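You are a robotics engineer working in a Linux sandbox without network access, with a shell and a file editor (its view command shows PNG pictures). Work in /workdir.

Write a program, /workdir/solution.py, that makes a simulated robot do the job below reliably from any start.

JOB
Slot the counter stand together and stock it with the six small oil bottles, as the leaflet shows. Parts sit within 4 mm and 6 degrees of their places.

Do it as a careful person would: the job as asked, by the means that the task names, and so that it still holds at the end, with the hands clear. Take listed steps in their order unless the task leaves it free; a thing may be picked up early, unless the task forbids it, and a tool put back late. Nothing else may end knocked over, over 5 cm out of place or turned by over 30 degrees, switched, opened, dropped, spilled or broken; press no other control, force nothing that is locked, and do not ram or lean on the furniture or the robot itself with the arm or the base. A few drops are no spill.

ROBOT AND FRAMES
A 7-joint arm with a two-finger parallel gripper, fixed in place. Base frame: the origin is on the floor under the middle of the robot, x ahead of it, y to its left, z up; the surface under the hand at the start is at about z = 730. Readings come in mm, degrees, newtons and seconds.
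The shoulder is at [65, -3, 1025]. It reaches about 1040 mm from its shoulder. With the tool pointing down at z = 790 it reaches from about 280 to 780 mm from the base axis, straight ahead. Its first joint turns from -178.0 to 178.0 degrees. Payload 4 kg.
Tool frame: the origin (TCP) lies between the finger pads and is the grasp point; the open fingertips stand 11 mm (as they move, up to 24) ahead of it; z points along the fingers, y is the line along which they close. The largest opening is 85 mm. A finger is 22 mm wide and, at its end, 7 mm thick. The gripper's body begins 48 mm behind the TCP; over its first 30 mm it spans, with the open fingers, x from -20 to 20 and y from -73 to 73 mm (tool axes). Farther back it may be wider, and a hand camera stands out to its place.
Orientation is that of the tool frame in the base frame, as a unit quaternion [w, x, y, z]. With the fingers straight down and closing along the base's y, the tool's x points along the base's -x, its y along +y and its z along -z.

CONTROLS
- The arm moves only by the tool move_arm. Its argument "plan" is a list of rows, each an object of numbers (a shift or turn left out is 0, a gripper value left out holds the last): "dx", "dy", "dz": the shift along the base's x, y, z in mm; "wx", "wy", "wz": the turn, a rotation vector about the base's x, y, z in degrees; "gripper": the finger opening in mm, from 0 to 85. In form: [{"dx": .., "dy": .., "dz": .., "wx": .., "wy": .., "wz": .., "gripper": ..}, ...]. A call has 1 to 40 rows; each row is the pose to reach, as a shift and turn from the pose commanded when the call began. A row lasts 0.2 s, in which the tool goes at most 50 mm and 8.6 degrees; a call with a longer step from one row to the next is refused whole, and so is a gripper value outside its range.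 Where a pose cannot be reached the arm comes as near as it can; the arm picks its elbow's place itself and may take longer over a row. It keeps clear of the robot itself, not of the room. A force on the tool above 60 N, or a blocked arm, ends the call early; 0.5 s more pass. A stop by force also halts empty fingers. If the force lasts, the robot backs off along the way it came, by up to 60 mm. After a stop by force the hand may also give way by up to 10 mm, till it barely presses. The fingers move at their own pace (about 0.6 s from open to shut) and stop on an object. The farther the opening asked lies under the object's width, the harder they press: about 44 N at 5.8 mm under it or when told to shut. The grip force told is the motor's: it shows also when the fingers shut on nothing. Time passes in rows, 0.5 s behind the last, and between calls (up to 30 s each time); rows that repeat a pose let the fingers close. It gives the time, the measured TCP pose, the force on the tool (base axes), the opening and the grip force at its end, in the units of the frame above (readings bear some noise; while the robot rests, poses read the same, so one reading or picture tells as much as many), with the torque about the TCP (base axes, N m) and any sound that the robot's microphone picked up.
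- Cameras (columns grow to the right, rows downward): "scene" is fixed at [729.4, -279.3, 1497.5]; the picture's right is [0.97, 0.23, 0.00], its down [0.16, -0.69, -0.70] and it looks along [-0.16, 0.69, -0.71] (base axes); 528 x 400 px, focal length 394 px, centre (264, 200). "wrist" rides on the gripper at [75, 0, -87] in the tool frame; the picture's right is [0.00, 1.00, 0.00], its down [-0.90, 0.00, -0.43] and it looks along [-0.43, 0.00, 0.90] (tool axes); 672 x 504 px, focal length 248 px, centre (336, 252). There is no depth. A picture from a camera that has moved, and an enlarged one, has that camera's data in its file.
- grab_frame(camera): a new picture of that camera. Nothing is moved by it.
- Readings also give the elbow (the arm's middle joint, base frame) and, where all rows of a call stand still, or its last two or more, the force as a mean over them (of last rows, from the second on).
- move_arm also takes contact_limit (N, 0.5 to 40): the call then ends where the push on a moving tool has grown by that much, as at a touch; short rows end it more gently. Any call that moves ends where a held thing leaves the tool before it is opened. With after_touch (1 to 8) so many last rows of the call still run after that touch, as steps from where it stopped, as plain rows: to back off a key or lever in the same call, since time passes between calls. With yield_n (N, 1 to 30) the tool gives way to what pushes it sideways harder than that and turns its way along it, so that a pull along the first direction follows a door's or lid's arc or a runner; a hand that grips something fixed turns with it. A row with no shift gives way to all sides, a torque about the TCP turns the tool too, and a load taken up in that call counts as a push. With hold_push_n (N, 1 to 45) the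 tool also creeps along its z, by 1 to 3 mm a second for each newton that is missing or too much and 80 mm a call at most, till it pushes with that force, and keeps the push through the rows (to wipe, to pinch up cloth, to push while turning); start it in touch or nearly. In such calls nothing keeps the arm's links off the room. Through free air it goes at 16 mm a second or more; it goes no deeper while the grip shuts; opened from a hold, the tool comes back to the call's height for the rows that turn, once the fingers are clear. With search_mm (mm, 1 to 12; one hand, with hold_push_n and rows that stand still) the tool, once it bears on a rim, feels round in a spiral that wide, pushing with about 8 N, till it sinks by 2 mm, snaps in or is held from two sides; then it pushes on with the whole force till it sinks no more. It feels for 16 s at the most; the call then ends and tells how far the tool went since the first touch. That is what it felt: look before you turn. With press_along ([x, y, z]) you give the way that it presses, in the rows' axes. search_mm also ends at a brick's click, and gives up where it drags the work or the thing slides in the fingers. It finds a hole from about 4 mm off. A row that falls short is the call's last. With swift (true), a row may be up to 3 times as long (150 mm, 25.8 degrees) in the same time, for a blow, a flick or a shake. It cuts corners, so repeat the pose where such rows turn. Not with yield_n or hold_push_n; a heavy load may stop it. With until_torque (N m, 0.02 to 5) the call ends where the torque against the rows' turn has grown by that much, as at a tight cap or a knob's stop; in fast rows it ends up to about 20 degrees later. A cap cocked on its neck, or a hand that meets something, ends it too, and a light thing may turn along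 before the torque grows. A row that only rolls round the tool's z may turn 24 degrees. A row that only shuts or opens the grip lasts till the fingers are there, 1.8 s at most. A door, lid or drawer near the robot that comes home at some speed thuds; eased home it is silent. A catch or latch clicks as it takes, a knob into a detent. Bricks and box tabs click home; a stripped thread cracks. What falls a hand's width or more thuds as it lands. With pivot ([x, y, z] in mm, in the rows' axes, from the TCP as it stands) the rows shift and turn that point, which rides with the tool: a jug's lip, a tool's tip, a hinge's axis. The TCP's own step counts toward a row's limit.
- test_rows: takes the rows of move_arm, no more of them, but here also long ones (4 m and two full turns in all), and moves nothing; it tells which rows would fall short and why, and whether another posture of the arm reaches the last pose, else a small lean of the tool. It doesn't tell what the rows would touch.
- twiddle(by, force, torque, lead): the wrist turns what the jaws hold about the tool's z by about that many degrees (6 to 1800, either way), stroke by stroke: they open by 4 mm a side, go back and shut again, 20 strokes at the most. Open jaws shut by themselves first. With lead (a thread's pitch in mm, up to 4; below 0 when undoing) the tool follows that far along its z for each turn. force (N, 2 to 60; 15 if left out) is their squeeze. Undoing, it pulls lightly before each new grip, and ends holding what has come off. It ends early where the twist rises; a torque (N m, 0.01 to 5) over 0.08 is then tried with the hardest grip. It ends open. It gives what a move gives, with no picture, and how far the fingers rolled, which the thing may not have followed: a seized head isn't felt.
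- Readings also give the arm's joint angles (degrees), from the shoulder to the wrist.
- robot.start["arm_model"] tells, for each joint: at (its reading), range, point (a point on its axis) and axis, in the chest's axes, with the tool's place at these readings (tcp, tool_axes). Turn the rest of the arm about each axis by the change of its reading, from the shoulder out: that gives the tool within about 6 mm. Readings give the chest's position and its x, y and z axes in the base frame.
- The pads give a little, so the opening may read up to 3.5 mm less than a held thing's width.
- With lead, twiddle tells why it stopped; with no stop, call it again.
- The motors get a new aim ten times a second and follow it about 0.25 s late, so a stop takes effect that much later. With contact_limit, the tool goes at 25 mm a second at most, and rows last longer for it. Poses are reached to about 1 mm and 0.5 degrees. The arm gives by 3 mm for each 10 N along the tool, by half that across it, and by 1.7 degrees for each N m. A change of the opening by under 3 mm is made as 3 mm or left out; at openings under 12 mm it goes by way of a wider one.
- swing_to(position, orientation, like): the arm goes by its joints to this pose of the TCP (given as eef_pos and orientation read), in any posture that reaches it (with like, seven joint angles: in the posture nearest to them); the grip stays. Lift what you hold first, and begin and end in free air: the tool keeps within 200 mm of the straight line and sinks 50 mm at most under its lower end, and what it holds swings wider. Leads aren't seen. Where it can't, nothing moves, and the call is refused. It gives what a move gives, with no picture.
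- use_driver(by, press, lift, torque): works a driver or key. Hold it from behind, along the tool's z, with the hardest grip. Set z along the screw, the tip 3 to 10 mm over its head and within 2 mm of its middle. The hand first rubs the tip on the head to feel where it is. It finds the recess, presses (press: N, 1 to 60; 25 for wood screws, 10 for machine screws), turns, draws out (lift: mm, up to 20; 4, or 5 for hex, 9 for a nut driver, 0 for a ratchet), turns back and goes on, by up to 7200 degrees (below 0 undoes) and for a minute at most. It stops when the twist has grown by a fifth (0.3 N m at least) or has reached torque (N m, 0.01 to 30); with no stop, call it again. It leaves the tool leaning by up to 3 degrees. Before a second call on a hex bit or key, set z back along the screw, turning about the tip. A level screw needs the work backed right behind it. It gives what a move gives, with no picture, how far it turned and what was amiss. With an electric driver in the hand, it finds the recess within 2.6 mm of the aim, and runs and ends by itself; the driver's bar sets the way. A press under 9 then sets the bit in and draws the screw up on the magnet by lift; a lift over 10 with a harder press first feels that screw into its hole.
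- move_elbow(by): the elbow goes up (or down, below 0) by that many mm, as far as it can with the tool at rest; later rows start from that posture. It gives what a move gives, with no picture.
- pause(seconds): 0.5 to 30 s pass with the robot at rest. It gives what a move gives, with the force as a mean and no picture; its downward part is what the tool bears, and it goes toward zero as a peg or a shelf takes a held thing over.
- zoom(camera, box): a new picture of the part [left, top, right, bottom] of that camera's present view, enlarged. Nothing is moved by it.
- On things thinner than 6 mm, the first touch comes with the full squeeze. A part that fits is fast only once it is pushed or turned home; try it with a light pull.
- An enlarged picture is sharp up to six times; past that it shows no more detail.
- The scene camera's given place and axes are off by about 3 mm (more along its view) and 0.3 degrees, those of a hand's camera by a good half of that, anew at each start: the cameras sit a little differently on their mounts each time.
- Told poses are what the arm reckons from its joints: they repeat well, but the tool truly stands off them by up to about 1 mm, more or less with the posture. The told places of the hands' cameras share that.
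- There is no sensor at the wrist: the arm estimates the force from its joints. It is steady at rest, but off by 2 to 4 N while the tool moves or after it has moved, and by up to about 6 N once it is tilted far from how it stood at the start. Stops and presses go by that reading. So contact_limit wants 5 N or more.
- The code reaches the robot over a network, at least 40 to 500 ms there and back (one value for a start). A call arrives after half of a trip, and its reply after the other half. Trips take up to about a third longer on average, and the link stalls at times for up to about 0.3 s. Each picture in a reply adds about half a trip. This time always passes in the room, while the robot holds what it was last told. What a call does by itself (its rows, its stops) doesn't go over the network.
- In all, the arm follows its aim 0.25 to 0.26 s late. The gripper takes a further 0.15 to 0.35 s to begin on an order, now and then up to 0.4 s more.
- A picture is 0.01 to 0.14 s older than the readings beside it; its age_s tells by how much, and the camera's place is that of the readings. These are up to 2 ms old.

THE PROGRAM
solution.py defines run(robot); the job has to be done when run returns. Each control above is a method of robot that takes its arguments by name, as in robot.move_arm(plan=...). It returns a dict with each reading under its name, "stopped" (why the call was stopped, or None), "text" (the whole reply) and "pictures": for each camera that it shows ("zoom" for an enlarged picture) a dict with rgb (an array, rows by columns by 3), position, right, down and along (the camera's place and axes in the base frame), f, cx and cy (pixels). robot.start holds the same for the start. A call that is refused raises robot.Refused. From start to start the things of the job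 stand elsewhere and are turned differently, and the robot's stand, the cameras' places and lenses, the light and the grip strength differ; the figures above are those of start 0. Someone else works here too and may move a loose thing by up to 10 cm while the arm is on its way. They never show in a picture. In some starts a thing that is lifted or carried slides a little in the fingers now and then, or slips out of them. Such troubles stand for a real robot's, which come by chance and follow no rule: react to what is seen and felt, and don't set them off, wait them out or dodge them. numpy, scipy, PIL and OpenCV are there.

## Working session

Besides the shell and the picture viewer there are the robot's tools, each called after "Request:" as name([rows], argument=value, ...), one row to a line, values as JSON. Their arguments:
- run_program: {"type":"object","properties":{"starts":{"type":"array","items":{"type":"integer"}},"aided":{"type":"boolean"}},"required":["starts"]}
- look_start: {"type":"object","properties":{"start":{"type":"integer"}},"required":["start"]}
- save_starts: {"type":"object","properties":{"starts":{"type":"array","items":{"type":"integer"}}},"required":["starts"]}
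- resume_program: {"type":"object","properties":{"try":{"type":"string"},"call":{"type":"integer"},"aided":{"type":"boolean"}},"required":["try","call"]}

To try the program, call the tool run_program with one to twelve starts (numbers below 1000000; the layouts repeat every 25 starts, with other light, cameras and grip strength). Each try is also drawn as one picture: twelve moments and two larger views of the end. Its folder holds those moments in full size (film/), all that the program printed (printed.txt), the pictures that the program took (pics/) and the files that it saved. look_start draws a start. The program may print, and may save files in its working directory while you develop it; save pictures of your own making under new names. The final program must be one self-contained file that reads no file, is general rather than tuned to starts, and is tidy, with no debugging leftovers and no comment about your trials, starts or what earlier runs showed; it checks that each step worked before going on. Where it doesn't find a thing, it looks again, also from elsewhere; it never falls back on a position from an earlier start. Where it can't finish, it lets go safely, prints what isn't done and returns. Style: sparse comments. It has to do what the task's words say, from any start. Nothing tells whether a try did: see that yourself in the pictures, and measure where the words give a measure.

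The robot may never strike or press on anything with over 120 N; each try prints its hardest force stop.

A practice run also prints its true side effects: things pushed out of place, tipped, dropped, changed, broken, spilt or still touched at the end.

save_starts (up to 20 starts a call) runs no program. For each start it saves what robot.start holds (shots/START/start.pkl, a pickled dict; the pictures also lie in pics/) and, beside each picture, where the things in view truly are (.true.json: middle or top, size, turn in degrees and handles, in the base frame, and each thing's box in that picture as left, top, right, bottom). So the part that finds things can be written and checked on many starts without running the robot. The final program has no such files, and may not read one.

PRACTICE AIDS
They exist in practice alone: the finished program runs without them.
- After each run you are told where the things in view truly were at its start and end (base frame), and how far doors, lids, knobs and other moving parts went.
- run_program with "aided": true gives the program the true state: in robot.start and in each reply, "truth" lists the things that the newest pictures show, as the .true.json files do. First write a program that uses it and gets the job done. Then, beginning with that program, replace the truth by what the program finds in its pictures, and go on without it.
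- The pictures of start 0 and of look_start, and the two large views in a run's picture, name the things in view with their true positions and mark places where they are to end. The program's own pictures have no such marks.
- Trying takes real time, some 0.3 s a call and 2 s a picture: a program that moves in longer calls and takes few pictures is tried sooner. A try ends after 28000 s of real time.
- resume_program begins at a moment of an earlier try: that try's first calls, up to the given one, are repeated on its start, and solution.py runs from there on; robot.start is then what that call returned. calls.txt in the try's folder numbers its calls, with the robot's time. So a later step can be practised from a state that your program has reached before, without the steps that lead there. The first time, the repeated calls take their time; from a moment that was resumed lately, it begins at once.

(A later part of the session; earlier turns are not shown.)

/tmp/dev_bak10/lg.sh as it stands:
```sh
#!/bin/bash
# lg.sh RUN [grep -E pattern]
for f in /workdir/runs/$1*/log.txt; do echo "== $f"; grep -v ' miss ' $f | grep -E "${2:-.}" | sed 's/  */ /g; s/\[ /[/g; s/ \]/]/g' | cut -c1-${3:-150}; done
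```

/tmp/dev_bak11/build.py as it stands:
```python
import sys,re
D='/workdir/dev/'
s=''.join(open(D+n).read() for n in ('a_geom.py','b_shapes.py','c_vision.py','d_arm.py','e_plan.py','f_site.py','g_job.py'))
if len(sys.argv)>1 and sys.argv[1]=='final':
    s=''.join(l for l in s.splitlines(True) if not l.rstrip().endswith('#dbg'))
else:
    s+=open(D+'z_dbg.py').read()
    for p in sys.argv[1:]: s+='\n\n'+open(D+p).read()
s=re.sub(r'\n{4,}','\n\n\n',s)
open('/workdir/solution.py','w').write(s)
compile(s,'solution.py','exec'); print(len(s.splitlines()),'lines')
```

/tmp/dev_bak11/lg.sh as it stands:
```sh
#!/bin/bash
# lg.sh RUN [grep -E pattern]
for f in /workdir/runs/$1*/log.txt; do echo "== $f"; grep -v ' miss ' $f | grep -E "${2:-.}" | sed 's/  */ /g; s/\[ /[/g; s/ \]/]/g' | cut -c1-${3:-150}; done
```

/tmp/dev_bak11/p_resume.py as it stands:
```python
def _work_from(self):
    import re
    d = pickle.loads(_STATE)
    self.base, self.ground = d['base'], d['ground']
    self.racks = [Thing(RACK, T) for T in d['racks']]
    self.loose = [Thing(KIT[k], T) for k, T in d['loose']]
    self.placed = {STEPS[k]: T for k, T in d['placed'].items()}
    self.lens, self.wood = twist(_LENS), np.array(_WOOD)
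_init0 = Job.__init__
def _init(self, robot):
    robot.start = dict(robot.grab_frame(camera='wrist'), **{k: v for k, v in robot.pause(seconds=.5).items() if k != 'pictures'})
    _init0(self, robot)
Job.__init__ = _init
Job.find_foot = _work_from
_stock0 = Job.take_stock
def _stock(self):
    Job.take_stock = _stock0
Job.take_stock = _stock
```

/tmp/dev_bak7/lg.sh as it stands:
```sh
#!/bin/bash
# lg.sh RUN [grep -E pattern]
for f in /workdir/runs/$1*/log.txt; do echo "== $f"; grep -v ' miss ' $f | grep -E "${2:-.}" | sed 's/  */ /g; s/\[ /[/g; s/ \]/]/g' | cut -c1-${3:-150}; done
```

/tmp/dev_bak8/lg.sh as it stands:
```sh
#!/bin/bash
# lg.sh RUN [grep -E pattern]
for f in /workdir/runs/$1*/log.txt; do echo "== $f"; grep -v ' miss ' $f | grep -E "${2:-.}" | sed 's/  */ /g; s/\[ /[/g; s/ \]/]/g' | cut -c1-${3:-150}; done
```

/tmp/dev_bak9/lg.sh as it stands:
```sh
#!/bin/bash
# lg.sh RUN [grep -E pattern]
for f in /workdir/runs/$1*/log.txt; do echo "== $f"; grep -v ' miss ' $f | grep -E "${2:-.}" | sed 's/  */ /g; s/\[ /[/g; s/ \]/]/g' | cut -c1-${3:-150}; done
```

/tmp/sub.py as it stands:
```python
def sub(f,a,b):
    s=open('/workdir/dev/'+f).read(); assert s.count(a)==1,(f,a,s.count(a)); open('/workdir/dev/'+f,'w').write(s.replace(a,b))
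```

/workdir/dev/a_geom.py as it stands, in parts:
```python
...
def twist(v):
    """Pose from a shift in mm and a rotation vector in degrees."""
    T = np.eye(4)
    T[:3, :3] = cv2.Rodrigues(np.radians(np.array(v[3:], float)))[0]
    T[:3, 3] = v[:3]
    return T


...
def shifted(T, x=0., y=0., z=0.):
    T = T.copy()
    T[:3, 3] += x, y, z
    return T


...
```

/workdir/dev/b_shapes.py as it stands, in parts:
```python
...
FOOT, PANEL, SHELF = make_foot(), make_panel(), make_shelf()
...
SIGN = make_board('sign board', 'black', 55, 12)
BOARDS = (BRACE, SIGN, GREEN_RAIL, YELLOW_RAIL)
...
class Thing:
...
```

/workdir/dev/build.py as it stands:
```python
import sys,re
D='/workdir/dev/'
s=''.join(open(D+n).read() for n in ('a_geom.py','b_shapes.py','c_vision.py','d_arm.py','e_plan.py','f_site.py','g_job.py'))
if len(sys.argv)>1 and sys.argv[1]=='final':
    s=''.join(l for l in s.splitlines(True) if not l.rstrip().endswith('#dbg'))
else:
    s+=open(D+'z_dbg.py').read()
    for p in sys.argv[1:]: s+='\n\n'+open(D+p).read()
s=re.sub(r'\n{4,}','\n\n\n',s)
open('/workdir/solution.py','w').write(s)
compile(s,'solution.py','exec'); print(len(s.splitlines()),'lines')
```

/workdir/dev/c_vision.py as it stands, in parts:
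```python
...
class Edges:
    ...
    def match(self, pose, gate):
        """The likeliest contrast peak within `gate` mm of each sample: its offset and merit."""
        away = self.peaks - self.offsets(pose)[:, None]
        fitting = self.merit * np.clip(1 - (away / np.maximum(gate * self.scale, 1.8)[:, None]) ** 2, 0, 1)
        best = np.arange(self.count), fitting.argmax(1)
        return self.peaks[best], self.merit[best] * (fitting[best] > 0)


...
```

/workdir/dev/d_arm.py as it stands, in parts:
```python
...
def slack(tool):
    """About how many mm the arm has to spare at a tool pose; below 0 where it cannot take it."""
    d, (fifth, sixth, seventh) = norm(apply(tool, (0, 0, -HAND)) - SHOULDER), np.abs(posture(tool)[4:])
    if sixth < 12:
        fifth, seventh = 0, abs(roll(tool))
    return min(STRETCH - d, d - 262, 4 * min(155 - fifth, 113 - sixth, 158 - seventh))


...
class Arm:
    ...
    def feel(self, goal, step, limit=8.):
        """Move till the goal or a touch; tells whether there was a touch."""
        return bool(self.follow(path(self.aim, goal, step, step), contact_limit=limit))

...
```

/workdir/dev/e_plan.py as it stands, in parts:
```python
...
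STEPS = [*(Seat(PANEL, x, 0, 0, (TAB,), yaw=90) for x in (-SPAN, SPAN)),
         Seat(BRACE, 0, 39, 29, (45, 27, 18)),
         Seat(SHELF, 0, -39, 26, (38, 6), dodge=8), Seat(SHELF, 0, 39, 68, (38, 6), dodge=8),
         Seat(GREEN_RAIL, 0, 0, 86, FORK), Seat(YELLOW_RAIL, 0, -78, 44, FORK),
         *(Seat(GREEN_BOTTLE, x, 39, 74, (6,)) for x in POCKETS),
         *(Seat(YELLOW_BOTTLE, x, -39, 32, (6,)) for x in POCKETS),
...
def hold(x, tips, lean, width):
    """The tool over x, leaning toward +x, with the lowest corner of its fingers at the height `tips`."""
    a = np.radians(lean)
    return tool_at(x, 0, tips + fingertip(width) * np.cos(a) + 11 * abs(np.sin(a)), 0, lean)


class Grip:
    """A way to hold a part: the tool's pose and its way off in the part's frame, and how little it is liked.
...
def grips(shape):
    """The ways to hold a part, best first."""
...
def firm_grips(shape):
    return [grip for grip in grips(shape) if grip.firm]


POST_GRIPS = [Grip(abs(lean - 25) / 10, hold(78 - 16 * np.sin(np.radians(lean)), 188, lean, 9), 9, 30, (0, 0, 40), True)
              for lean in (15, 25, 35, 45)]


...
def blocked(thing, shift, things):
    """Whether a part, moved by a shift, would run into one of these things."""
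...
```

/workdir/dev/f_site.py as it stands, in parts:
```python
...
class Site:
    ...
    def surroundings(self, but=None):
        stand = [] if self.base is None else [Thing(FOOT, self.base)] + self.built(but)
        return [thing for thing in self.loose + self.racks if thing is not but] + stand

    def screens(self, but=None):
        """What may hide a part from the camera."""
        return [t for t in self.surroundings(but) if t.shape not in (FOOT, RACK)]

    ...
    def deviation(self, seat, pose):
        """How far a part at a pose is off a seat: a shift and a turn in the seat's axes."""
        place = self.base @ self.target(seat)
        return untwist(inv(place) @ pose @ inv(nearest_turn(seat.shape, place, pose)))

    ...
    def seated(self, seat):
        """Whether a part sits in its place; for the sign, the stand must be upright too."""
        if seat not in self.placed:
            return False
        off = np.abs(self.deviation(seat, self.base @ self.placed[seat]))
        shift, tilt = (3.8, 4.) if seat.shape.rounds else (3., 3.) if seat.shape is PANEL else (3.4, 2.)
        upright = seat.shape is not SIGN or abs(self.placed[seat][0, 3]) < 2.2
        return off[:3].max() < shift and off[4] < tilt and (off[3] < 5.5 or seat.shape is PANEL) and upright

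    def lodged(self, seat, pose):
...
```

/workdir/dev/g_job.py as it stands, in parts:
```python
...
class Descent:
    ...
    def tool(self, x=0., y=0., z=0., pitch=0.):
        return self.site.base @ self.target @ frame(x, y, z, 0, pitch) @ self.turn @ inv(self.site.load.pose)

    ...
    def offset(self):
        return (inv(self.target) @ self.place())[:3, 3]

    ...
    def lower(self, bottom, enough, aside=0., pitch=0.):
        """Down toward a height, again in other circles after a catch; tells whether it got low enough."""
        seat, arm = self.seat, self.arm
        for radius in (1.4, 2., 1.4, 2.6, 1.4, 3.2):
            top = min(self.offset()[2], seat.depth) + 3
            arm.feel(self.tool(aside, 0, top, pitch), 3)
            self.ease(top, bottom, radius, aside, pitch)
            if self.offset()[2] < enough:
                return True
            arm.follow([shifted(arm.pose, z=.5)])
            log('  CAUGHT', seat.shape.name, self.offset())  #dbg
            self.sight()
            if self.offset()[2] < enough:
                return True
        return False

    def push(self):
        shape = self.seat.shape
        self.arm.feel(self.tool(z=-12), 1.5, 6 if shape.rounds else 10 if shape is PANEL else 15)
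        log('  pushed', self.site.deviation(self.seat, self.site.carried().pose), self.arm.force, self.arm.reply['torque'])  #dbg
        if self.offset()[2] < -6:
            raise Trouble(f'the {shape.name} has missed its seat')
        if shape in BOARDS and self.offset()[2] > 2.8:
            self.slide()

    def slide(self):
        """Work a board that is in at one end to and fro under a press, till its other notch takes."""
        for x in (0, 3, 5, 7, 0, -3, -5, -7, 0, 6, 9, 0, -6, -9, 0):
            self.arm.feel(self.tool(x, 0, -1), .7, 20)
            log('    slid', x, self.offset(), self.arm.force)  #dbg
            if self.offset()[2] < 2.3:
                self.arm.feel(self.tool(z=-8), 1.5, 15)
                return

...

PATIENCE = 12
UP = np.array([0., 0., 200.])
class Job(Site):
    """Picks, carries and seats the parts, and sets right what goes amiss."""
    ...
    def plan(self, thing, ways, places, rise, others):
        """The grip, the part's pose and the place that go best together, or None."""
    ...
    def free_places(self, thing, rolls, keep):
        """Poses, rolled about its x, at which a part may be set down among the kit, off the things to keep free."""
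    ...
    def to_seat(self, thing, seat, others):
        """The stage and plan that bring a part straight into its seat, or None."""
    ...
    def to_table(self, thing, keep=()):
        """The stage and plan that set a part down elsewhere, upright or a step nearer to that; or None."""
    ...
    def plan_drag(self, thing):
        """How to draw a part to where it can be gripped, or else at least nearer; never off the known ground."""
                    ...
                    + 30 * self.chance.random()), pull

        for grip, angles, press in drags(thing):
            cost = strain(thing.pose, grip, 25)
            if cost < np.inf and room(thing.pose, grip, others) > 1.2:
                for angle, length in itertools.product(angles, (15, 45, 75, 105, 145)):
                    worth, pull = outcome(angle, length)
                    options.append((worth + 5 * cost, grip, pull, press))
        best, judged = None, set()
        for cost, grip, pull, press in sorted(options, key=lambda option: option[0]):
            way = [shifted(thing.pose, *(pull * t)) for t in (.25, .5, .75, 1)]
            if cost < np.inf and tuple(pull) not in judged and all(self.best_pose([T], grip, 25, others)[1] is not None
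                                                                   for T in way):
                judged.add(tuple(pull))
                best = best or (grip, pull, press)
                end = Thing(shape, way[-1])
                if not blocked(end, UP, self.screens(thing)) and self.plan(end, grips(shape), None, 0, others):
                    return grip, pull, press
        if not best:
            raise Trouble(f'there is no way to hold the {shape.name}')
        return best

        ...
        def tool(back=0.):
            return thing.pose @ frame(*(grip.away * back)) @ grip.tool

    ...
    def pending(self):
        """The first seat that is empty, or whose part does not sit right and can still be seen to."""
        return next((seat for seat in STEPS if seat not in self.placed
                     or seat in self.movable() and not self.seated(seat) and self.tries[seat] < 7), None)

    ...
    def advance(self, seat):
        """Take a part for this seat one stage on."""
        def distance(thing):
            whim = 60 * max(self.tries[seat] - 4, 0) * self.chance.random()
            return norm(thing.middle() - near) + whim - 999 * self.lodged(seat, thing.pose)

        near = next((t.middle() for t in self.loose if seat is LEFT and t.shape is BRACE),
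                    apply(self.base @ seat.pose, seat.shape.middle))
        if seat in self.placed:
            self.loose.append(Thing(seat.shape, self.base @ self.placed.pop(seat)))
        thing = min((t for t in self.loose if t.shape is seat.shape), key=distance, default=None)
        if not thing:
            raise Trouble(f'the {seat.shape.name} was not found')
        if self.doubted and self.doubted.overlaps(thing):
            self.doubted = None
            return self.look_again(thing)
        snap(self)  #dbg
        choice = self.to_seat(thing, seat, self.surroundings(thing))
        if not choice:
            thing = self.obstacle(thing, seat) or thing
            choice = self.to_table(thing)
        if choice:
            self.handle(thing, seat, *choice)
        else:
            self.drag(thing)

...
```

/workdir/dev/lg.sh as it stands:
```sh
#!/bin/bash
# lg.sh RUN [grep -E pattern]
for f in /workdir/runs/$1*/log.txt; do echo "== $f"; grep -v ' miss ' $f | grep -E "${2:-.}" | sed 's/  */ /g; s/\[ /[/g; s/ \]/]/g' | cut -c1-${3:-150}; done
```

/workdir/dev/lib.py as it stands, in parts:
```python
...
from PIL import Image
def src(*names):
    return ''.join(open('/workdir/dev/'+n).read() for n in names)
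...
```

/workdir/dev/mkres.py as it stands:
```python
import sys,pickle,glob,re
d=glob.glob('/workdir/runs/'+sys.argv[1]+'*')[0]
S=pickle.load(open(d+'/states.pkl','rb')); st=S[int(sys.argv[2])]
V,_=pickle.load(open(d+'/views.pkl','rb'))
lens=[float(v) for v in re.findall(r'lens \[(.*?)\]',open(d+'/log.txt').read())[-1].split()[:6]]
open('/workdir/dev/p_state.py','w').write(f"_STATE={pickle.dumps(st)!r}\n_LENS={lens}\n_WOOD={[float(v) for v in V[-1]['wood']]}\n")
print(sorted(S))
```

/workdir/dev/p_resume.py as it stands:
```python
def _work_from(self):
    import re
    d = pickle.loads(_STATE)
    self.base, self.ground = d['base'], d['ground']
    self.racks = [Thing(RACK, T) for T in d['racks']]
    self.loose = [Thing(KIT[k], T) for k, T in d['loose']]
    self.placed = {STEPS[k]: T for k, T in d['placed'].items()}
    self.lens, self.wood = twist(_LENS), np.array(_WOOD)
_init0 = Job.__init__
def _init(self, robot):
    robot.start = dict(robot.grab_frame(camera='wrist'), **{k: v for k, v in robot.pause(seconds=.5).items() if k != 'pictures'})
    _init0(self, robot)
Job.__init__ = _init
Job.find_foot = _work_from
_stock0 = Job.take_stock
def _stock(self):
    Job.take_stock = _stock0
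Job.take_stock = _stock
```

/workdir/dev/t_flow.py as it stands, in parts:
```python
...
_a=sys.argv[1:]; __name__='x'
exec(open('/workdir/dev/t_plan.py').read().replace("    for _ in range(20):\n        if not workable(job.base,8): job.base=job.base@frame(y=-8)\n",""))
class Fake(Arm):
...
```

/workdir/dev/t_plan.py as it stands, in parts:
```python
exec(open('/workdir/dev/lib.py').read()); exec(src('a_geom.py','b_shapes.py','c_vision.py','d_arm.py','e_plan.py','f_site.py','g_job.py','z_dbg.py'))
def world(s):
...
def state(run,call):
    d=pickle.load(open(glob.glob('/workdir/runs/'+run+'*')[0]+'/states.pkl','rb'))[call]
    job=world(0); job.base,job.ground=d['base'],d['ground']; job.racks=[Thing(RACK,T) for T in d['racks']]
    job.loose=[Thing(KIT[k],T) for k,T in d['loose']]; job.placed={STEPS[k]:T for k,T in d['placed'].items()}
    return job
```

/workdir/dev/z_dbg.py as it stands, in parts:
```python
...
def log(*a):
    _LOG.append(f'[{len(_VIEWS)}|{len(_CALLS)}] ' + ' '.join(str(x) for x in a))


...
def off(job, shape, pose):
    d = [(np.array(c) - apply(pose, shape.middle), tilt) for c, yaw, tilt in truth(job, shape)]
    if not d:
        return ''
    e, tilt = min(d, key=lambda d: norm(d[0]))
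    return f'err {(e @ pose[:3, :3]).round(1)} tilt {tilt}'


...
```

```bash
cd /workdir; python - <<'E'
exec(open('/tmp/sub.py').read())
sub('e_plan.py',"""POST_GRIPS = [Grip(abs(lean - 25) / 10, hold(78 - 16 * np.sin(np.radians(lean)), 188, lean, 9), 9, 30, (0, 0, 40), True)
              for lean in (15, 25, 35, 45)]
""","""POST_GRIPS = [Grip(abs(lean - 25) / 10 + abs(cant),
                   twist((78, 0, 196, cant, 0, 0)) @ hold(-16 * np.sin(np.radians(lean)), -8, lean, 9),
                   9, 30, (0, 0, 40), True) for lean in (15, 25, 35, 45, 55) for cant in (0, -3, 3, -5, 5)]
""")
sub('g_job.py',"""        if shape in BOARDS and self.offset()[2] > 2.8:
            self.slide()

    def slide(self):
        \"\"\"Work a board that is in at one end to and fro under a press, till its other notch takes.\"\"\"
        for x in (0, 3, 5, 7, 0, -3, -5, -7, 0, 6, 9, 0, -6, -9, 0):
""","""        if shape in BOARDS and self.offset()[2] > 2.8:
            self.slide((0, 3, 5, 7, 0, -3, -5, -7, 0, 6, 9, 0, -6, -9, 0), 2.3)
        elif shape is SHELF and self.offset()[2] > 1.5:
            self.slide((0, 2.5, 0, -2.5, 0, 4, 0, -4, 0), 1.4)

    def slide(self, shifts, enough):
        \"\"\"Work a part that is in at one end to and fro under a press, till its other end drops in too.\"\"\"
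        for x in shifts:
""")
sub('g_job.py',"""            if self.offset()[2] < 2.3:
                self.arm.feel(self.tool(z=-8), 1.5, 15)
""","""            if self.offset()[2] < enough:
                self.arm.feel(self.tool(z=-8), 1.5, 15)
""")
sub('f_site.py',"""        shift, tilt = (3.8, 4.) if seat.shape.rounds else (3., 3.) if seat.shape is PANEL else (3.4, 2.)
""","""        shift, tilt = (3.8, 4.) if seat.shape.rounds else {PANEL: (3., 3.), SHELF: (2.6, .9)}.get(seat.shape, (3.4, 2.))
""")
E
awk 'length>120 && !/#dbg/ {print FILENAME": "$0}' dev/[a-g]_*.py
cat > /tmp/t1.py <<'E'
__name__='x'
exec(open('/workdir/dev/t_plan.py').read())
for call in (215,597):
  job=state('047_start23',call)
  for panel in PANELS:
    thing=Thing(PANEL,job.base@job.placed[panel]); b=job.plan(thing,POST_GRIPS,None,0,job.surroundings(panel))
    print(call,b and (POST_GRIPS.index(b[0]),b[0].cost,b[0].tool[:3,3].round(1),slack(thing.pose@b[0].tool)))
print(hold(78 - 16 * np.sin(np.radians(25)), 188, 25, 9)[:3,3])
E
python /tmp/t1.py
cat > dev/p_stop.py <<'E'
_adv = Job.advance
def adv(self, seat):
    if seat is STEPS[5]:
        raise SystemExit
    return _adv(self, seat)
Job.advance = adv
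_run0 = run
def run(robot):
    try:
        _run0(robot)
    except SystemExit:
        pass
E
python dev/mkres.py 047_start23 267 && python dev/build.py p_state.py p_resume.py p_stop.py
```

```text
215 (19, 7.0, array([ 66.7,  -1.5, 212.8]), np.float64(8.102709944563344))
215 (5, 0.0, array([ 71.2,   0. , 214.6]), np.float64(169.77231448484213))
597 (15, 2.0, array([ 66.7,   0. , 212.9]), np.float64(5.9207509203301925))
597 (5, 0.0, array([ 71.2,   0. , 214.6]), np.float64(173.90108862060197))
[ 71.24   0.   214.56]
[54, 85, 116, 215, 241, 267, 330, 363, 396, 429, 457, 485, 513, 541, 569, 597, 691]
2170 lines
```

```bash
cd /workdir; echo "Job.askew = lambda self, seat: False" > dev/p_noplumb.py; python dev/build.py p_state.py p_resume.py p_stop.py p_noplumb.py
```

```text
2173 lines
```

Request:
resume_program(try="047_start23", call=267, aided=true)

```text
start 23: the program ran to its end; ended at 655 s after 79 calls; force stops 0; side effects: none; picture: runs/049_start23/film.png
truly, at the start (base frame, mm): stand foot middle [542.0, 424.0, 740.0], turned 48.0 degrees; side panel middle [422.0, 527.0, 845.0], turned -34.0 degrees; side panel middle [690.0, 252.0, 845.0], turned -51.0 degrees; cross brace middle [387.0, 550.0, 760.0], turned 56.0 degrees; yellow price rail middle [352.0, 574.0, 756.0], turned 56.0 degrees; green price rail middle [742.0, 186.0, 756.0], turned 39.0 degrees; sign board middle [716.0, 219.0, 769.0], turned 39.0 degrees; bottle shelf middle [345.0, 344.0, 736.0], turned -45.0 degrees; small palm oil bottle middle [372.0, 688.0, 788.0], turned 117.0 degrees; small palm oil bottle middle [277.0, 659.0, 788.0], turned -89.0 degrees; small palm oil bottle middle [196.0, 599.0, 788.0], turned -47.0 degrees; bottle shelf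 middle [497.0, 168.0, 736.0], turned -46.0 degrees; small coconut oil bottle middle [582.0, 23.0, 788.0], turned 67.0 degrees; small coconut oil bottle middle [869.0, 289.0, 788.0], turned 160.0 degrees; small coconut oil bottle middle [893.0, 211.0, 788.0], turned -20.0 degrees; board holder middle [387.0, 550.0, 742.0], turned -34.0 degrees
truly, at the end (base frame, mm): stand foot middle [519.0, 399.0, 740.0], turned 48.0 degrees; side panel middle [584.0, 470.0, 841.0], turned -132.0 degrees; side panel middle [455.0, 329.0, 841.0], turned -132.0 degrees; cross brace middle [548.0, 373.0, 786.0], turned 48.0 degrees; yellow price rail middle [352.0, 574.0, 756.0], turned 56.0 degrees; green price rail middle [742.0, 186.0, 756.0], turned 39.0 degrees; sign board middle [716.0, 219.0, 769.0], turned 39.0 degrees; bottle shelf middle [491.0, 425.0, 770.0], turned -132.0 degrees; small palm oil bottle middle [372.0, 688.0, 788.0], turned 117.0 degrees; small palm oil bottle middle [277.0, 659.0, 788.0], turned -89.0 degrees; small palm oil bottle middle [196.0, 599.0, 788.0], turned -47.0 degrees; bottle shelf middle [548.0, 373.0, 812.0], turned 48.0 degrees; small coconut oil bottle middle [582.0, 23.0, 788.0], turned 67.0 degrees; small coconut oil bottle middle [869.0, 289.0, 788.0], turned 160.0 degrees; small coconut oil bottle middle [893.0, 211.0, 788.0], turned -20.0 degrees; board holder middle [387.0, 550.0, 742.0], turned -34.0 degrees
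[] 5 done
views 14 time 654.6 cpu 3 MB 131
```

```bash
cd /workdir; r=$(ls runs | tail -1); dev/lg.sh $r 'stage|lean \[|plumbed|pushed|CAUGHT|TROUBLE|slid|sits shelf' 170
```

```text
== /workdir/runs/049_start23/log.txt
[0|5] stage seat shelf 1
[6|33] pushed [-0.16 -0.2 2.49 0.11 0.49 -0.05] [0.8 -0.5 -0.2] [0.06, 0.05, -0.03]
[6|34] slid 0 [-0.22 -0.24 2.48] [-0.7 -2.5 5.2]
[6|35] slid 2.5 [-0.2 -0.19 2.39] [2.9 1.3 4.1]
[6|36] slid 0 [-0.14 -0.17 2.28] [-0.4 -1. 4.]
[6|37] slid -2.5 [-0.24 -0.18 2.28] [-2.8 -4.6 6.1]
[6|38] slid 0 [-0.32 -0.25 2.28] [-0.3 -2.3 4.]
[6|39] slid 4 [1.26 -0.13 1.48] [4.9 2.4 2.2]
[6|40] slid 0 [1.16 -0.16 0.18] [-0.4 -1.5 2.5]
[7|46] sits shelf [0.27 -0.07 0.26 0.54 -0.09 0.05] 0.73 err [0.9 -0.1 -0.3] tilt 0
[7|46] lean [-0.5, -0.1] si(-95,842)t1 si(96,841)t0 cr(1,786)t1 bo(1,770)t0
[7|46] stage seat shelf 1
[13|74] pushed [0.16 -0.23 -0.18 0.02 0.23 -0.06] [1.4 -1.5 -0.7] [0.4, -0.21, -0.11]
[14|79] sits shelf [0.26 -0.13 0.08 0.29 -0.19 0.1] 0.71 err [0.8 -0.1 -0.1] tilt 0
[14|79] sits shelf [-0.17 -0.16 -0.26 0.34 0.09 -0.02] 0.76 err [1.1 -0.9 0.3] tilt 0
[14|79] lean [-0.1, -0.0] si(-95,841)t0 si(96,841)t0 cr(1,786)t1 bo(1,770)t0 bo(1,812)t0
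```

```bash
cd /workdir; python - <<'E'
exec(open('/tmp/sub.py').read())
sub('g_job.py',"(0, 2.5, 0, -2.5, 0, 4, 0, -4, 0), 1.4","(0, 3, 4.5, 0, -3, -4.5, 0, 6, 0, -6, 0), 1.4")
E
python dev/mkres.py 047_start23 215 && python dev/build.py p_state.py p_resume.py p_stop.py
```

```text
[54, 85, 116, 215, 241, 267, 330, 363, 396, 429, 457, 485, 513, 541, 569, 597, 691]
2170 lines
```

Request:
resume_program(try="047_start23", call=215, aided=true)

```text
start 23: the program ran to its end; ended at 936 s after 291 calls; force stops 0; side effects: none; picture: runs/050_start23/film.png
truly, at the start (base frame, mm): stand foot middle [542.0, 424.0, 740.0], turned 48.0 degrees; side panel middle [422.0, 527.0, 845.0], turned -34.0 degrees; side panel middle [690.0, 252.0, 845.0], turned -51.0 degrees; cross brace middle [387.0, 550.0, 760.0], turned 56.0 degrees; yellow price rail middle [352.0, 574.0, 756.0], turned 56.0 degrees; green price rail middle [742.0, 186.0, 756.0], turned 39.0 degrees; sign board middle [716.0, 219.0, 769.0], turned 39.0 degrees; bottle shelf middle [345.0, 344.0, 736.0], turned -45.0 degrees; small palm oil bottle middle [372.0, 688.0, 788.0], turned 117.0 degrees; small palm oil bottle middle [277.0, 659.0, 788.0], turned -89.0 degrees; small palm oil bottle middle [196.0, 599.0, 788.0], turned -47.0 degrees; bottle shelf middle [497.0, 168.0, 736.0], turned -46.0 degrees; small coconut oil bottle middle [582.0, 23.0, 788.0], turned 67.0 degrees; small coconut oil bottle middle [869.0, 289.0, 788.0], turned 160.0 degrees; small coconut oil bottle middle [893.0, 211.0, 788.0], turned -20.0 degrees; board holder middle [387.0, 550.0, 742.0], turned -34.0 degrees
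truly, at the end (base frame, mm): stand foot middle [520.0, 399.0, 740.0], turned 48.0 degrees; side panel middle [583.0, 469.0, 842.0], turned -132.0 degrees; side panel middle [456.0, 329.0, 841.0], turned -132.0 degrees; cross brace middle [549.0, 373.0, 786.0], turned 48.0 degrees; yellow price rail middle [352.0, 574.0, 756.0], turned 56.0 degrees; green price rail middle [742.0, 186.0, 756.0], turned 39.0 degrees; sign board middle [716.0, 219.0, 769.0], turned 39.0 degrees; bottle shelf middle [491.0, 425.0, 770.0], turned -132.0 degrees; small palm oil bottle middle [372.0, 688.0, 788.0], turned 117.0 degrees; small palm oil bottle middle [277.0, 659.0, 788.0], turned -89.0 degrees; small palm oil bottle middle [196.0, 599.0, 788.0], turned -47.0 degrees; bottle shelf middle [549.0, 373.0, 812.0], turned 48.0 degrees; small coconut oil bottle middle [582.0, 23.0, 788.0], turned 67.0 degrees; small coconut oil bottle middle [869.0, 289.0, 788.0], turned 160.0 degrees; small coconut oil bottle middle [893.0, 211.0, 788.0], turned -20.0 degrees; board holder middle [387.0, 550.0, 742.0], turned -34.0 degrees
[] 5 done
views 47 time 935.7 cpu 25 MB 320
```

```bash
cd /workdir; r=$(ls runs | tail -1); dev/lg.sh $r 'stage|lean \[|plumbed|pushed|CAUGHT|TROUBLE|slid|sits shelf|fingers 0|SHORT' 170
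```

```text
== /workdir/runs/050_start23/log.txt
[1|14] fingers 0 8.7 
[1|15] plumbed 0 [-0.82 0.94 -0.52] [0.8 -2.9 4.8]
[3|26] fingers 0 9.9 
[3|30] plumbed 0 [3.14 1.49 -0.83] [0.9 -5.5 5.1]
[4|35] lean [0.5, 0.5] si(-94,842)t0 si(96,842)t1 cr(1,786)t1
[4|35] stage drag shelf [-12.34 -8.52 0.] 12 lean 20
[4|39] fingers 0 0.0 
[8|61] stage drag shelf [3. 14.7 0.] 12 lean 20
[8|65] fingers 0 0.0 
[12|87] stage drag shelf [-8.38 -12.44 0.] 12 lean 20
[12|91] fingers 0 0.0 
[16|113] stage drag shelf [12.44 -8.38 0.] 12 lean 20
[16|117] fingers 0 0.0 
[20|139] stage aside shelf 5
[23|153] fingers 0 54.1 
[25|163] stage seat shelf 6
[28|177] fingers 0 54.1 
[31|191] pushed [-0.99 0.28 3.34 -0.47 -0.3 0.07] [2.9 -2.8 1.2] [0.1, 0.62, -0.01]
[31|192] slid 0 [-0.93 0.32 3.53] [3.4 -2. 6.]
[31|193] slid 3 [-0.8 0.33 3.53] [6.2 0.3 5.8]
[31|194] slid 4.5 [1.33 -0.01 2.23] [6.1 1.2 2.5]
[31|195] slid 0 [0.85 0.22 1.13] [2.2 -4.3 3.2]
[32|201] sits shelf [0.24 -0.41 0.03 0.3 0.02 0.02] 0.73 err [1.1 -0.5 -0.] tilt 0
[32|201] lean [1.2, -0.0] si(-93,842)t1 si(96,841)t0 cr(1,786)t0 bo(1,770)t0
[33|210] fingers 0 9.2 
[33|213] plumbed -11.194886732795734 [-7.7 -0.15 -0.55] [-2.9 -5.7 7.2]
[33|215] plumbed 0 [-1.78 0.84 -0.79] [1.9 -1.2 4.8]
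[34|220] sits shelf [-0.21 -0.25 3.42 0.33 -1.83 0.17] 0.71 err [0.6 -0.8 -0.4] tilt 2
[35|226] fingers 0 9.7 
[35|230] plumbed 0 [3.21 0.05 0.36] [-1.1 -2.6 7.4]
[36|235] sits shelf [-0.23 -0.66 2.05 0.5 -0.95 -0.09] 0.77 err [1. -0.5 -0.1] tilt 1
[36|235] lean [0.2, 0.5] si(-94,842)t0 si(97,842)t1 cr(1,786)t1 bo(1,772)t1
[36|235] stage lodged shelf 7
[39|249] fingers 0 54.1 
[39|253] pushed [0.69 -0.04 0.36 0.1 0.36 0.28] [-0.7 -1.1 0.8] [0.13, -0.2, -0.04]
[40|258] sits shelf [0.39 0.01 0.12 0.2 -0.14 0.24] 0.72 err [0.9 -0.6 -0.1] tilt 0
[40|258] lean [0.4, -0.1] si(-93,842)t0 si(96,841)t0 cr(1,786)t0 bo(1,770)t0
[40|258] stage seat shelf 1
[43|272] fingers 0 54.1 
[46|286] pushed [-0.17 0.52 0.05 -0.15 0.29 -0.11] [-0.2 1.2 0.5] [-0.3, 0.15, -0.16]
[47|291] sits shelf [0.31 -0.16 0.2 0.35 -0.17 0.28] 0.75 err [1.1 -0.6 -0.2] tilt 0
[47|291] sits shelf [0.23 0.25 -0.14 -0.09 0.11 -0.11] 0.75 err [0.4 -1.2 0.1] tilt 0
[47|291] lean [0.5, -0.1] si(-93,842)t1 si(96,841)t0 cr(1,786)t0 bo(1,770)t0 bo(1,812)t0
```

```bash
cd /workdir; python - <<'E'
import re,glob,collections
import numpy as np
B=[];S=[];P=[]
for f in sorted(glob.glob('runs/0[34]*/log.txt')):
    if not re.match(r'runs/0(39|4[23])',f): continue
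    L=open(f).read().split('\n'); last=None; pl=[]
    for i,l in enumerate(L):
        if 'stage' in l: last=l
        m=re.search(r'sits (\w+ bottle|shelf) \[([^\]]*)\] ([\d.]+)',l)
        if m and float(m[3])>.4: (S if m[1]=='shelf' else B).append([float(x) for x in m[2].split()])
        if 'pushed' in l and 'bottle' in last: P.append(float(re.search(r'\[([^\]|]*)\]',l.split('pushed')[1])[1].split()[2]))
        if 'plumbed' in l: pl.append(re.search(r'plumbed (\S{1,4})',l)[1]+'@'+last.split()[-2])
    print(f[5:-8],*pl)
for n,a in(('bottle',B),('shelf',S)):
    a=np.array(a); print(n,len(a)); print(np.percentile(a,[0,1,5,50,95,99,100],axis=0).round(1))
print(np.percentile(P,[0,5,50,90,95,99,100]).round(1),len(P))
E
```

```text
039_start12 -10.@shelf 0@shelf 0@shelf -11.@shelf 0@shelf 0@shelf 0@shelf
039_start13 0@brace
039_start14 0@brace 0@brace
039_start15 -10.@brace 0@brace 0@brace
039_start16
039_start17 0@brace 0@brace
042_start18 0@brace 0@brace -11.@shelf 0@shelf 0@shelf -10.@shelf 0@shelf 0@shelf
042_start19 -11.@brace 0@brace 0@brace
042_start20 -12.@shelf 0@shelf 0@shelf -11.@shelf 0@shelf 0@shelf
042_start21
042_start22 0@brace 0@brace -10.@shelf 0@shelf 0@shelf 0@shelf 0@shelf
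042_start39 0@brace 0@brace -11.@shelf 0@shelf -10.@shelf 0@shelf 0@shelf
043_start100 0@brace 0@brace -12.@shelf 0@shelf 0@shelf -12.@shelf 0@shelf 0@shelf 0@shelf -9.9@bottle 0@bottle 0@bottle
043_start101 0@brace 0@brace
043_start102 0@brace 0@brace
043_start103
043_start104 0@brace
043_start105 0@brace 0@brace
bottle 630
[[-2.2 -1.  -4.1 -0.4 -1.3  0. ]
 [-1.9 -0.5 -3.3 -0.3 -0.5  0. ]
 [-1.4 -0.1 -2.9 -0.1 -0.3  0. ]
 [ 0.   1.2 -0.6  0.3 -0.   0. ]
 [ 1.2  3.7  1.3  0.9  0.2 -0. ]
 [ 1.9  5.6  1.8  1.2  0.3  0. ]
 [ 2.   6.7  2.6  1.3  0.4  0.2]]
shelf 467
[[-2.2 -1.1 -1.1 -2.  -2.5 -0.5]
 [-0.8 -0.9 -0.9 -1.6 -1.9 -0.4]
 [-0.5 -0.7 -0.8 -1.3 -1.3 -0.3]
 [ 0.  -0.3  0.   0.1 -0.  -0.1]
 [ 0.7  0.2  2.5  0.8  0.3  0.2]
 [ 1.1  3.4  3.9  1.   1.   0.3]
 [ 1.9  3.6  4.8  1.6  1.3  0.4]]
[-3.  -0.8  0.1  0.5  0.9  1.7  2.7] 107
```

```bash
cd /workdir; python - <<'E'
import re,glob
for f in ['039_start12','042_start18','042_start20','042_start22','042_start39','043_start100']:
    L=open(f'runs/{f}/log.txt').read().split('\n'); out=[]; sh=[]
    for l in L:
        m=re.search(r'stage (\w+) (.*) \d+',l)
        if m: out.append('\n  '+m[1][0]+':'+m[2] if 'bottle' not in m[2] else '|b')
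        m=re.search(r'plumbed (\S{1,4})',l)
        if m: out.append('P'+m[1])
        m=re.search(r'sits shelf \[([^\]]*)\] ([\d.]+)',l)
        if m: v=m[1].split(); sh.append(f'{float(v[2]):.1f}/{float(v[4]):.1f}')
        m=re.search(r'lean \[(.*?)\]',l)
        if m: out.append(f'({m[1]})'+(str(sh[-2:]).replace("'",'') if sh else '')); sh=[]
    s=' '.join(out); print(f,s[s.index('\n  s:cross'):])
E
```

```text
039_start12 
  s:cross brace (-1.1, -0.1) 
  s:shelf (1.2, -0.1)[0.1/0.1] P-10. P0 P0 (0.1, -0.1)[2.8/-1.6, 1.6/-1.1] 
  s:shelf (1.3, 0.1)[0.1/-0.0, -0.3/-0.1] P-11. P0 P0 (-0.0, 1.2)[2.5/-1.5, -0.2/-0.1] P0 (-0.0, 0.0)[2.5/-1.4, -0.2/-0.1] 
  s:green rail (0.1, -0.2)[2.0/-1.2, -0.3/-0.0] 
  s:yellow rail (0.2, -0.1)[1.4/-0.8, -0.5/0.0] |b (0.0, -0.2)[1.4/-0.7, -0.6/-0.0] |b (0.1, -0.2)[1.6/-0.8, -0.5/0.1] |b (0.1, -0.1)[1.4/-0.7, -0.7/-0.0] |b (0.1, -0.0)[-0.1/0.1, -0.6/-0.0] |b (0.0, -0.1)[-0.2/0.2, -0.6/0.1] |b (-0.0, -0.1)[-0.3/0.2, -0.6/-0.0] 
  s:sign board (0.1, -0.2)[-0.2/0.4, -0.6/0.0] (0.1, -0.1)[-0.3/-0.0, -0.5/-0.1]
042_start18 
  s:cross brace (-3.0, -2.5) P0 P0 (-0.1, -0.1) 
  s:shelf (1.2, -0.1)[0.4/0.1] P-11. P0 P0 (0.1, -0.0)[3.4/-1.8, 2.1/-1.1] 
  s:shelf (1.1, 0.1)[0.3/0.0, -0.3/0.1] P-10. P0 P0 (-0.1, 0.4)[2.4/-1.1, -0.3/-0.1] 
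  s:green rail (0.2, -0.2)[2.1/-1.0, -0.2/-0.0] 
  s:yellow rail (0.2, -0.4)[1.9/-0.8, -0.3/-0.0] |b (0.1, -0.4)[1.7/-0.7, -0.4/0.1] |b (-0.1, -0.1)[2.4/-1.0, -0.2/0.1] |b (-0.2, 0.1)[2.1/-0.7, -0.4/-0.2] |b (-0.2, 0.1)[0.2/0.0, -0.7/0.0] |b (0.2, -0.1)[-0.1/-0.1, -0.8/-0.0] |b (0.1, -0.0)[-0.1/-0.0, -0.3/-0.2] |b (0.1, 0.0)[0.2/0.0, -0.6/0.1] |b (0.1, 0.1)[-0.2/-0.0, -0.8/-0.1] 
  s:sign board (0.1, -0.1)[0.0/0.1, -0.7/-0.1] (0.1, -0.1)[0.1/-0.1, -0.3/-0.1]
042_start20 
  s:cross brace (-0.0, -0.2) 
  s:shelf (1.5, -0.0)[0.1/-0.0] P-12. P0 P0 (-0.1, 0.4)[3.5/-1.9, 2.4/-1.3] 
  s:shelf (1.3, 0.1)[0.4/-0.4, -0.6/0.0] P-11. P0 P0 (0.0, 1.0)[2.4/-1.1, -0.3/-0.1] 
  s:green rail (0.3, -0.2)[1.9/-1.1, -0.5/0.2] 
  s:yellow rail (0.3, -0.3)[1.8/-1.2, -0.4/0.2] |b (0.2, -0.4)[1.7/-1.2, -0.7/0.1] |b (0.3, -0.3)[1.8/-1.1, -0.7/0.3] |b (0.3, -0.1)[1.7/-1.1, -0.9/0.4] |b (0.2, -0.1)[-0.2/-0.0, -0.7/0.4] |b (0.2, -0.0)[-0.6/0.1, -1.1/0.4] |b (0.2, 0.1)[-0.4/0.2, -0.9/0.2] 
  s:sign board (0.3, -0.1)[-0.3/0.1, -0.8/0.4] (0.3, -0.0)[-0.4/0.1, -0.5/0.1]
042_start22 
  s:cross brace (-2.4, -1.5) P0 P0 (-0.2, 0.1) 
  s:shelf (1.2, 0.1)[-0.2/0.1] P-10. P0 (-0.0, 1.1)[2.0/-1.0, 1.8/-1.0] P0 (-0.0, -0.1)[1.7/-1.0, 1.7/-1.0] 
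  s:shelf (0.6, -0.4)[0.8/-0.3, -0.4/0.1] P0 P0 (0.7, 0.1)[0.6/-0.3, -0.5/-0.0] 
  s:green rail (0.7, 0.2)[0.7/-0.3, -0.5/0.1] 
  s:yellow rail (0.7, 0.1)[0.5/-0.1, -0.6/0.2] |b (0.6, 0.1)[0.7/-0.2, -0.5/0.2] |b (0.6, 0.1)[0.5/-0.1, -0.7/0.3] |b (0.6, 0.2)[0.3/-0.3, -0.9/0.2] |b (0.6, 0.2)[-0.4/0.1, -1.0/0.3] |b (0.6, 0.2)[-0.3/0.1, -0.9/0.2] |b (0.6, 0.2)[-0.3/0.1, -0.9/0.1] 
  s:sign board (0.4, 0.0)[-0.2/0.1, -0.3/0.2] (0.4, 0.1)[-0.1/0.0, -0.3/0.1]
042_start39 
  s:cross brace (-1.6, -0.8) P0 P0 (-0.0, -0.0) 
  s:shelf (1.4, -0.1)[0.4/0.3] P-11. P0 (-0.0, 0.7)[2.9/-1.3, 2.8/-1.3] 
  s:shelf (1.2, 0.1)[0.8/0.0, -0.2/0.0] P-10. P0 P0 (-0.2, 0.3)[3.3/-1.7, -0.2/0.1] 
  s:green rail (0.1, -0.1)[2.5/-1.4, -0.7/-0.0] 
  s:yellow rail (0.2, -0.3)[2.3/-0.7, -0.7/-0.0] |b (-0.0, -0.3)[2.5/-1.0, -0.7/0.0] |b (-0.1, -0.3)[2.5/-1.1, -0.8/0.2] |b (-0.1, -0.1)[2.4/-0.7, -0.7/0.3] |b (-0.1, 0.0)[0.3/0.1, -0.9/0.3] |b (-0.0, -0.1)[0.3/0.1, -0.8/0.2] |b (-0.1, -0.0)[0.3/0.2, -0.9/0.3] |b (0.1, 0.0)[0.0/0.1, -0.3/-0.1] |b (0.0, 0.0)[0.5/0.2, -1.0/-0.2] 
  s:sign board (0.2, -0.1)[0.6/0.3, -0.6/-0.0] (0.1, -0.1)[0.2/-0.1, -0.8/-0.3]
043_start100 
  s:cross brace (-2.0, -1.1) P0 P0 (-0.1, -0.0) 
  s:shelf (1.6, -0.0)[0.1/0.2] P-12. P0 P0 (-0.1, 0.3)[3.9/-1.9, 3.1/-1.8] 
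  s:shelf (1.5, 0.3)[0.2/0.2, -0.4/-0.0] P-12. P0 P0 (-0.0, 1.0)[2.7/-1.4, -0.4/-0.1] P0 (0.0, -0.2)[2.6/-1.5, -0.6/-0.1] 
  s:green rail (0.7, 0.5)[1.3/-0.5, -0.5/0.0] 
  s:yellow rail (1.0, 0.1)[0.9/-0.4, -0.1/-0.0] |b (0.9, 0.1)[0.7/-0.3, -0.5/-0.1] |b (0.9, 0.1)[0.9/-0.1, -0.3/-0.0] |b (0.9, 0.2)[1.0/-0.3, -0.3/0.0] |b (0.9, 0.2)[-0.1/0.1, -0.8/-0.2] |b (0.9, 0.2)[-0.1/0.3, -0.6/-0.1] |b (0.9, 0.2)[-0.3/0.1, -0.8/-0.3] P-9.9 P0 P0 (0.3, 0.5)[-0.2/0.1, -0.8/-0.2] 
  s:sign board (0.4, 0.0)[-0.1/0.2, -0.8/-0.1] (0.4, 0.1)[-0.3/-0.1, -0.6/-0.1]
```

```bash
cd /workdir; python - <<'E'
exec(open('/tmp/sub.py').read())
sub('f_site.py',"""        off = np.abs(self.deviation(seat, self.base @ self.placed[seat]))
        shift, tilt = (3.8, 4.) if seat.shape.rounds else {PANEL: (3., 3.), SHELF: (2.6, .9)}.get(seat.shape, (3.4, 2.))
        upright = seat.shape is not SIGN or abs(self.placed[seat][0, 3]) < 2.2
        return off[:3].max() < shift and off[4] < tilt and (off[3] < 5.5 or seat.shape is PANEL) and upright
""","""        off = np.abs(self.deviation(seat, self.base @ self.placed[seat]))
        limits = ((3.6, 3.6, 2.3, 5.5, 4) if seat.shape.rounds else (3, 3, 3, 90, 3) if seat.shape is PANEL else
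                  (3.4, 3.4, 3.4, 5.5, 2))
        return np.all(off[:5] < limits) and (seat.shape is not SIGN or abs(self.placed[seat][0, 3]) < 2.2)
""")
sub('g_job.py',"""            self.slide((0, 3, 4.5, 0, -3, -4.5, 0, 6, 0, -6, 0), 1.4)
""","""            self.slide((0, 3, 4.5, 0, -3, -4.5, 0, 6, 0, -6, 0), 1.4)
        elif shape.rounds and self.offset()[2] > 1.2:  # this presses a shelf home that has ridden up
            self.arm.feel(self.tool(z=-12), 1.5, 16)
            log('  pushed hard', self.offset(), self.arm.force)  #dbg
""")
sub('g_job.py',"""                if not blocked(end, UP, self.screens(thing)) and self.plan(end, grips(shape), None, 0, others):
""","""                if not blocked(end, UP, self.screens(thing)) and self.plan(end, ways, None, 0, others):
""")
sub('g_job.py',"""        best, judged = None, set()
""","""        best, judged, ways = None, set(), firm_grips(shape) if thing.pose[2, 2] > .85 else grips(shape)
""")
sub('g_job.py',"""not self.seated(seat) and self.tries[seat] < 7), None)""","""not self.seated(seat) and self.tries[seat, 'mend'] < 6), None)""")
sub('g_job.py',"""        if seat in self.placed:
            self.loose.append(Thing(seat.shape, self.base @ self.placed.pop(seat)))
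""","""        if seat in self.placed:
            self.tries[seat, 'mend'] += 1
            self.loose.append(Thing(seat.shape, self.base @ self.placed.pop(seat)))
""")
sub('g_job.py',"PATIENCE = 12","PATIENCE = 15")
E
awk 'length>120 && !/#dbg/ {print FILENAME": "$0}' dev/[a-g]_*.py
cat > /tmp/t1.py <<'E'
__name__='x'
exec(open('/workdir/dev/t_plan.py').read())
for seed in range(6):
    job=state('047_start23',215); job.chance=np.random.default_rng(seed)
    th=min((t for t in job.loose if t.shape is SHELF),key=lambda t:t.pose[0,3])
    t0=time.time(); pl=job.free_places(th,(0,),[]); c=job.to_table(th); g,pull,p=job.plan_drag(th)
    e=Thing(SHELF,shifted(th.pose,*pull))
    print(len(pl),c and (c[0],c[3][:2,3].round()),pull.round(),bool(job.to_seat(e,STEPS[3],job.surroundings(th))),round(time.time()-t0))
E
python /tmp/t1.py
```

```text
0 None [-32.  32.   0.] True 2
0 None [-32.  32.   0.] True 2
0 None [-32.  32.   0.] True 2
0 None [-53.  53.   0.] True 2
1 None [-53.  53.   0.] True 2
0 None [-53.  53.   0.] True 2
```

```bash
cd /workdir; cat dev/t_tumble.py
```

```text
# dry run for a fallen part: t_tumble.py SEAT REPS
import sys
_a=sys.argv[1:]; __name__='x'
exec(open('/workdir/dev/t_plan.py').read())
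V=os.environ.get('V')
def risk(job,tool,thing):
    f=forearm(tool); c=min(box_distance(apply(inv(t.pose),f),t.shape.boxes) for t in job.surroundings(thing))
    w=apply(tool,[(0,0,-100),(0,0,-200),(0,0,-300)])
    return c, job.trespass(w)-job.trespass(tool[None,:3,3])
def dry(job,seat):
    out=[]; bad=[0,0]
    def handle(thing,seat,stage,grip,pose,place):
        r=[risk(job,T@grip.tool,thing) for T in (pose,place)]; c=min(x[0] for x in r); t=max(x[1] for x in r)
        bad[0]|=c<50; bad[1]|=t>60
        out.append(('S' if stage=='seat' else 'e' if stage=='end' else 'u' if place[2,2]>.9 else 'f')+(f'c{c:.0f}' if c<50 else '')+(f't{t:.0f}' if t>60 else ''))
        if thing.shape is not seat.shape: out[-1]='o'
        if V: print('   ',stage,thing.shape.name,apply(inv(job.base),thing.middle()).round(),lean(pose@grip.tool),'>',apply(inv(job.base)@place,thing.shape.middle).round(),round(yaw_of(inv(job.base)@place)),lean(place@grip.tool))
        job.loose.remove(thing)
        if stage=='seat': job.placed[seat]=seat.pose; return
        if stage=='end':
            tool=place@grip.tool; n=place[:3,1]*np.sign(place[:3,1]@tool[:3,2]); pv=apply(place,thing.shape.middle)-(0,0,107)
            place=twist(np.r_[pv,21*np.cross((0,0,1),n)])@frame(*-pv)@place
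        job.loose.append(Thing(thing.shape,place))
    def drag(thing):
        g,pull,press=job.plan_drag(thing); out.append('D' if press else 'R'); V and print('    drag',thing.shape.name,apply(inv(job.base),thing.middle()).round(),round(yaw_of(inv(job.base)@thing.pose)),(pull@job.base[:3,:3]).round()); thing.pose=shifted(thing.pose,*pull)
    job.handle,job.drag,job.doubted=handle,drag,None
    for _ in range(8):
        try: job.advance(seat)
        except Trouble: out.append('X'); break
        if seat in job.placed: break
    return ''.join(out),bad
def plot(job,th0,name):
    im=np.full((420,560,3),255,np.uint8); px=lambda p:(apply(inv(job.base),p)[:,:2]*(.5,-.5)+(280,150)).astype(np.int32)
    cv2.polylines(im,[px(np.c_[job.ground,np.full(len(job.ground),730)])],True,(180,180,180))
    C=[(120,70,20),(255,0,0),(0,0,255),(0,160,0),(220,200,0),(0,0,0),(150,150,150)]
    for t in job.surroundings():
        for p in px(t.points()): cv2.circle(im,tuple(p),1,C[t.shape.colour],-1)
    for p in px(th0.points()): cv2.circle(im,tuple(p),1,(255,0,255),-1)
    cv2.circle(im,tuple(px(SHOULDER[None])[0]),6,(0,0,0),-1); cv2.putText(im,name,(3,14),0,.5,(0,0,0))
    Image.fromarray(im).save(f'/tmp/p_{name}.png')
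if _a[0]=='state':
    job=state(_a[1],int(_a[2])); seat=next(s for s in STEPS if s not in job.placed)
    for _ in range(4):
        j=state(_a[1],int(_a[2])); j.chance=np.random.default_rng(_); print(dry(j,seat))
    sys.exit()
k=int(_a[0]); rng=np.random.default_rng(k); stats=collections.Counter()
for s in range(int(_a[2]) if len(_a)>2 else 12):
  out=[]; t0=time.time()
  for rep in range(int(_a[1])):
    job=world(s); seat=STEPS[k]; shape=seat.shape
    for st in STEPS[:k]:
        c=[t for t in job.loose if t.shape is st.shape]
        if c: job.loose.remove(c[0])
        job.placed[st]=st.pose
    ths=[t for t in job.loose if t.shape is shape]
    if not ths: continue
    th=ths[0]; home=th.middle(); job.loose=[t for t in job.loose if t not in ths[1:]]
    while True:
        t=rng.random(); p=home*t+(1-t)*job.base[:3,3]+rng.normal(0,70,3)
        th.pose=on_floor(shape,frame(*p,rng.uniform(0,360))@twist((0,0,0,rng.choice((-90,90))*(shape is not SHELF),0,0))@frame(*-shape.middle),TABLE)
        if all(gap(shape,th.pose,o.shape,o.pose)>1 and not th.overlaps(o) for o in job.surroundings(th)) and not blocked(th,UP,job.screens(th)) and apply(inv(job.base),th.middle())[1]<120 and cv2.pointPolygonTest(job.ground,tuple(map(float,th.middle()[:2])),True)>-20: break
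    th.pose=settled(th).pose; th0=Thing(shape,th.pose); job.chance=np.random.default_rng(rep)
    if V and V!=f'{s},{rep}': continue
    seq,bad=dry(job,seat); V and plot(job,th0,V); out.append(seq); stats['done']+=seat in job.placed; stats['n']+=1; stats['forearm']+=bad[0]; stats['trespass']+=bad[1]; stats['stages']+=sum(c in 'SeufDRo' for c in seq)
  out and print(s,' '.join(out),round(time.time()-t0),flush=True)
print(dict(stats))
```

```bash
cd /workdir; grep -n "def src" -A4 dev/lib.py; sed -i "s#def src(\*names):#def src(*names):#" dev/lib.py; export OMP_NUM_THREADS=1
mkdir -p /tmp/old && cp -r /tmp/dev_bak11/. /tmp/old/ && sed -i 's#/workdir/dev/#/tmp/old/#g' /tmp/old/t_*.py /tmp/old/lib.py
(for k in 0 2 3 7 10 13; do echo -n "old $k "; timeout 250 python /tmp/old/t_tumble.py $k 2 12 | tail -1; done > /tmp/tum_old.txt 2>&1 &
for k in 0 2 3 7 10 13; do echo -n "new $k "; timeout 250 python dev/t_tumble.py $k 2 12 | tail -1; done > /tmp/tum_new.txt 2>&1; wait); cat /tmp/tum_old.txt /tmp/tum_new.txt
```

```text
3:def src(*names):
4-    return ''.join(open('/workdir/dev/'+n).read() for n in names)
5-def draw(view,items,sc=1):
6-    im=cv2.resize(view.rgb.astype(np.uint8),None,fx=sc,fy=sc,interpolation=cv2.INTER_CUBIC)
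7-    for shape,pose in items:
Still running in the background as job /tmp/bash_jobs.1000/93de6914a2d9 (pid 17300).
```

```bash
cat /tmp/tum_old.txt /tmp/tum_new.txt
```

```text
old 0 {'done': 19, 'n': 24, 'forearm': np.int64(0), 'trespass': 2, 'stages': 89}
old 2 {'done': 19, 'n': 24, 'forearm': np.int64(0), 'trespass': 8, 'stages': 117}
old 3 {'done': 24, 'n': 24, 'forearm': np.int64(0), 'trespass': 0, 'stages': 25}
old 7 {'done': 23, 'n': 24, 'forearm': np.int64(0), 'trespass': 1, 'stages': 70}
old 10 {'done': 24, 'n': 24, 'forearm': np.int64(0), 'trespass': 4, 'stages': 60}
old 13 {'done': 24, 'n': 24, 'forearm': np.int64(0), 'trespass': 8, 'stages': 79}
new 0 {'done': 18, 'n': 24, 'forearm': np.int64(0), 'trespass': 1, 'stages': 88}
new 2 {'done': 17, 'n': 24, 'forearm': np.int64(0), 'trespass': 8, 'stages': 119}
new 3 {'done': 24, 'n': 24, 'forearm': np.int64(0), 'trespass': 0, 'stages': 25}
new 7 {'done': 23, 'n': 24, 'forearm': np.int64(0), 'trespass': 2, 'stages': 63}
new 10 {'done': 24, 'n': 24, 'forearm': np.int64(0), 'trespass': 3, 'stages': 59}
new 13 {'done': 24, 'n': 24, 'forearm': np.int64(0), 'trespass': 8, 'stages': 79}
```

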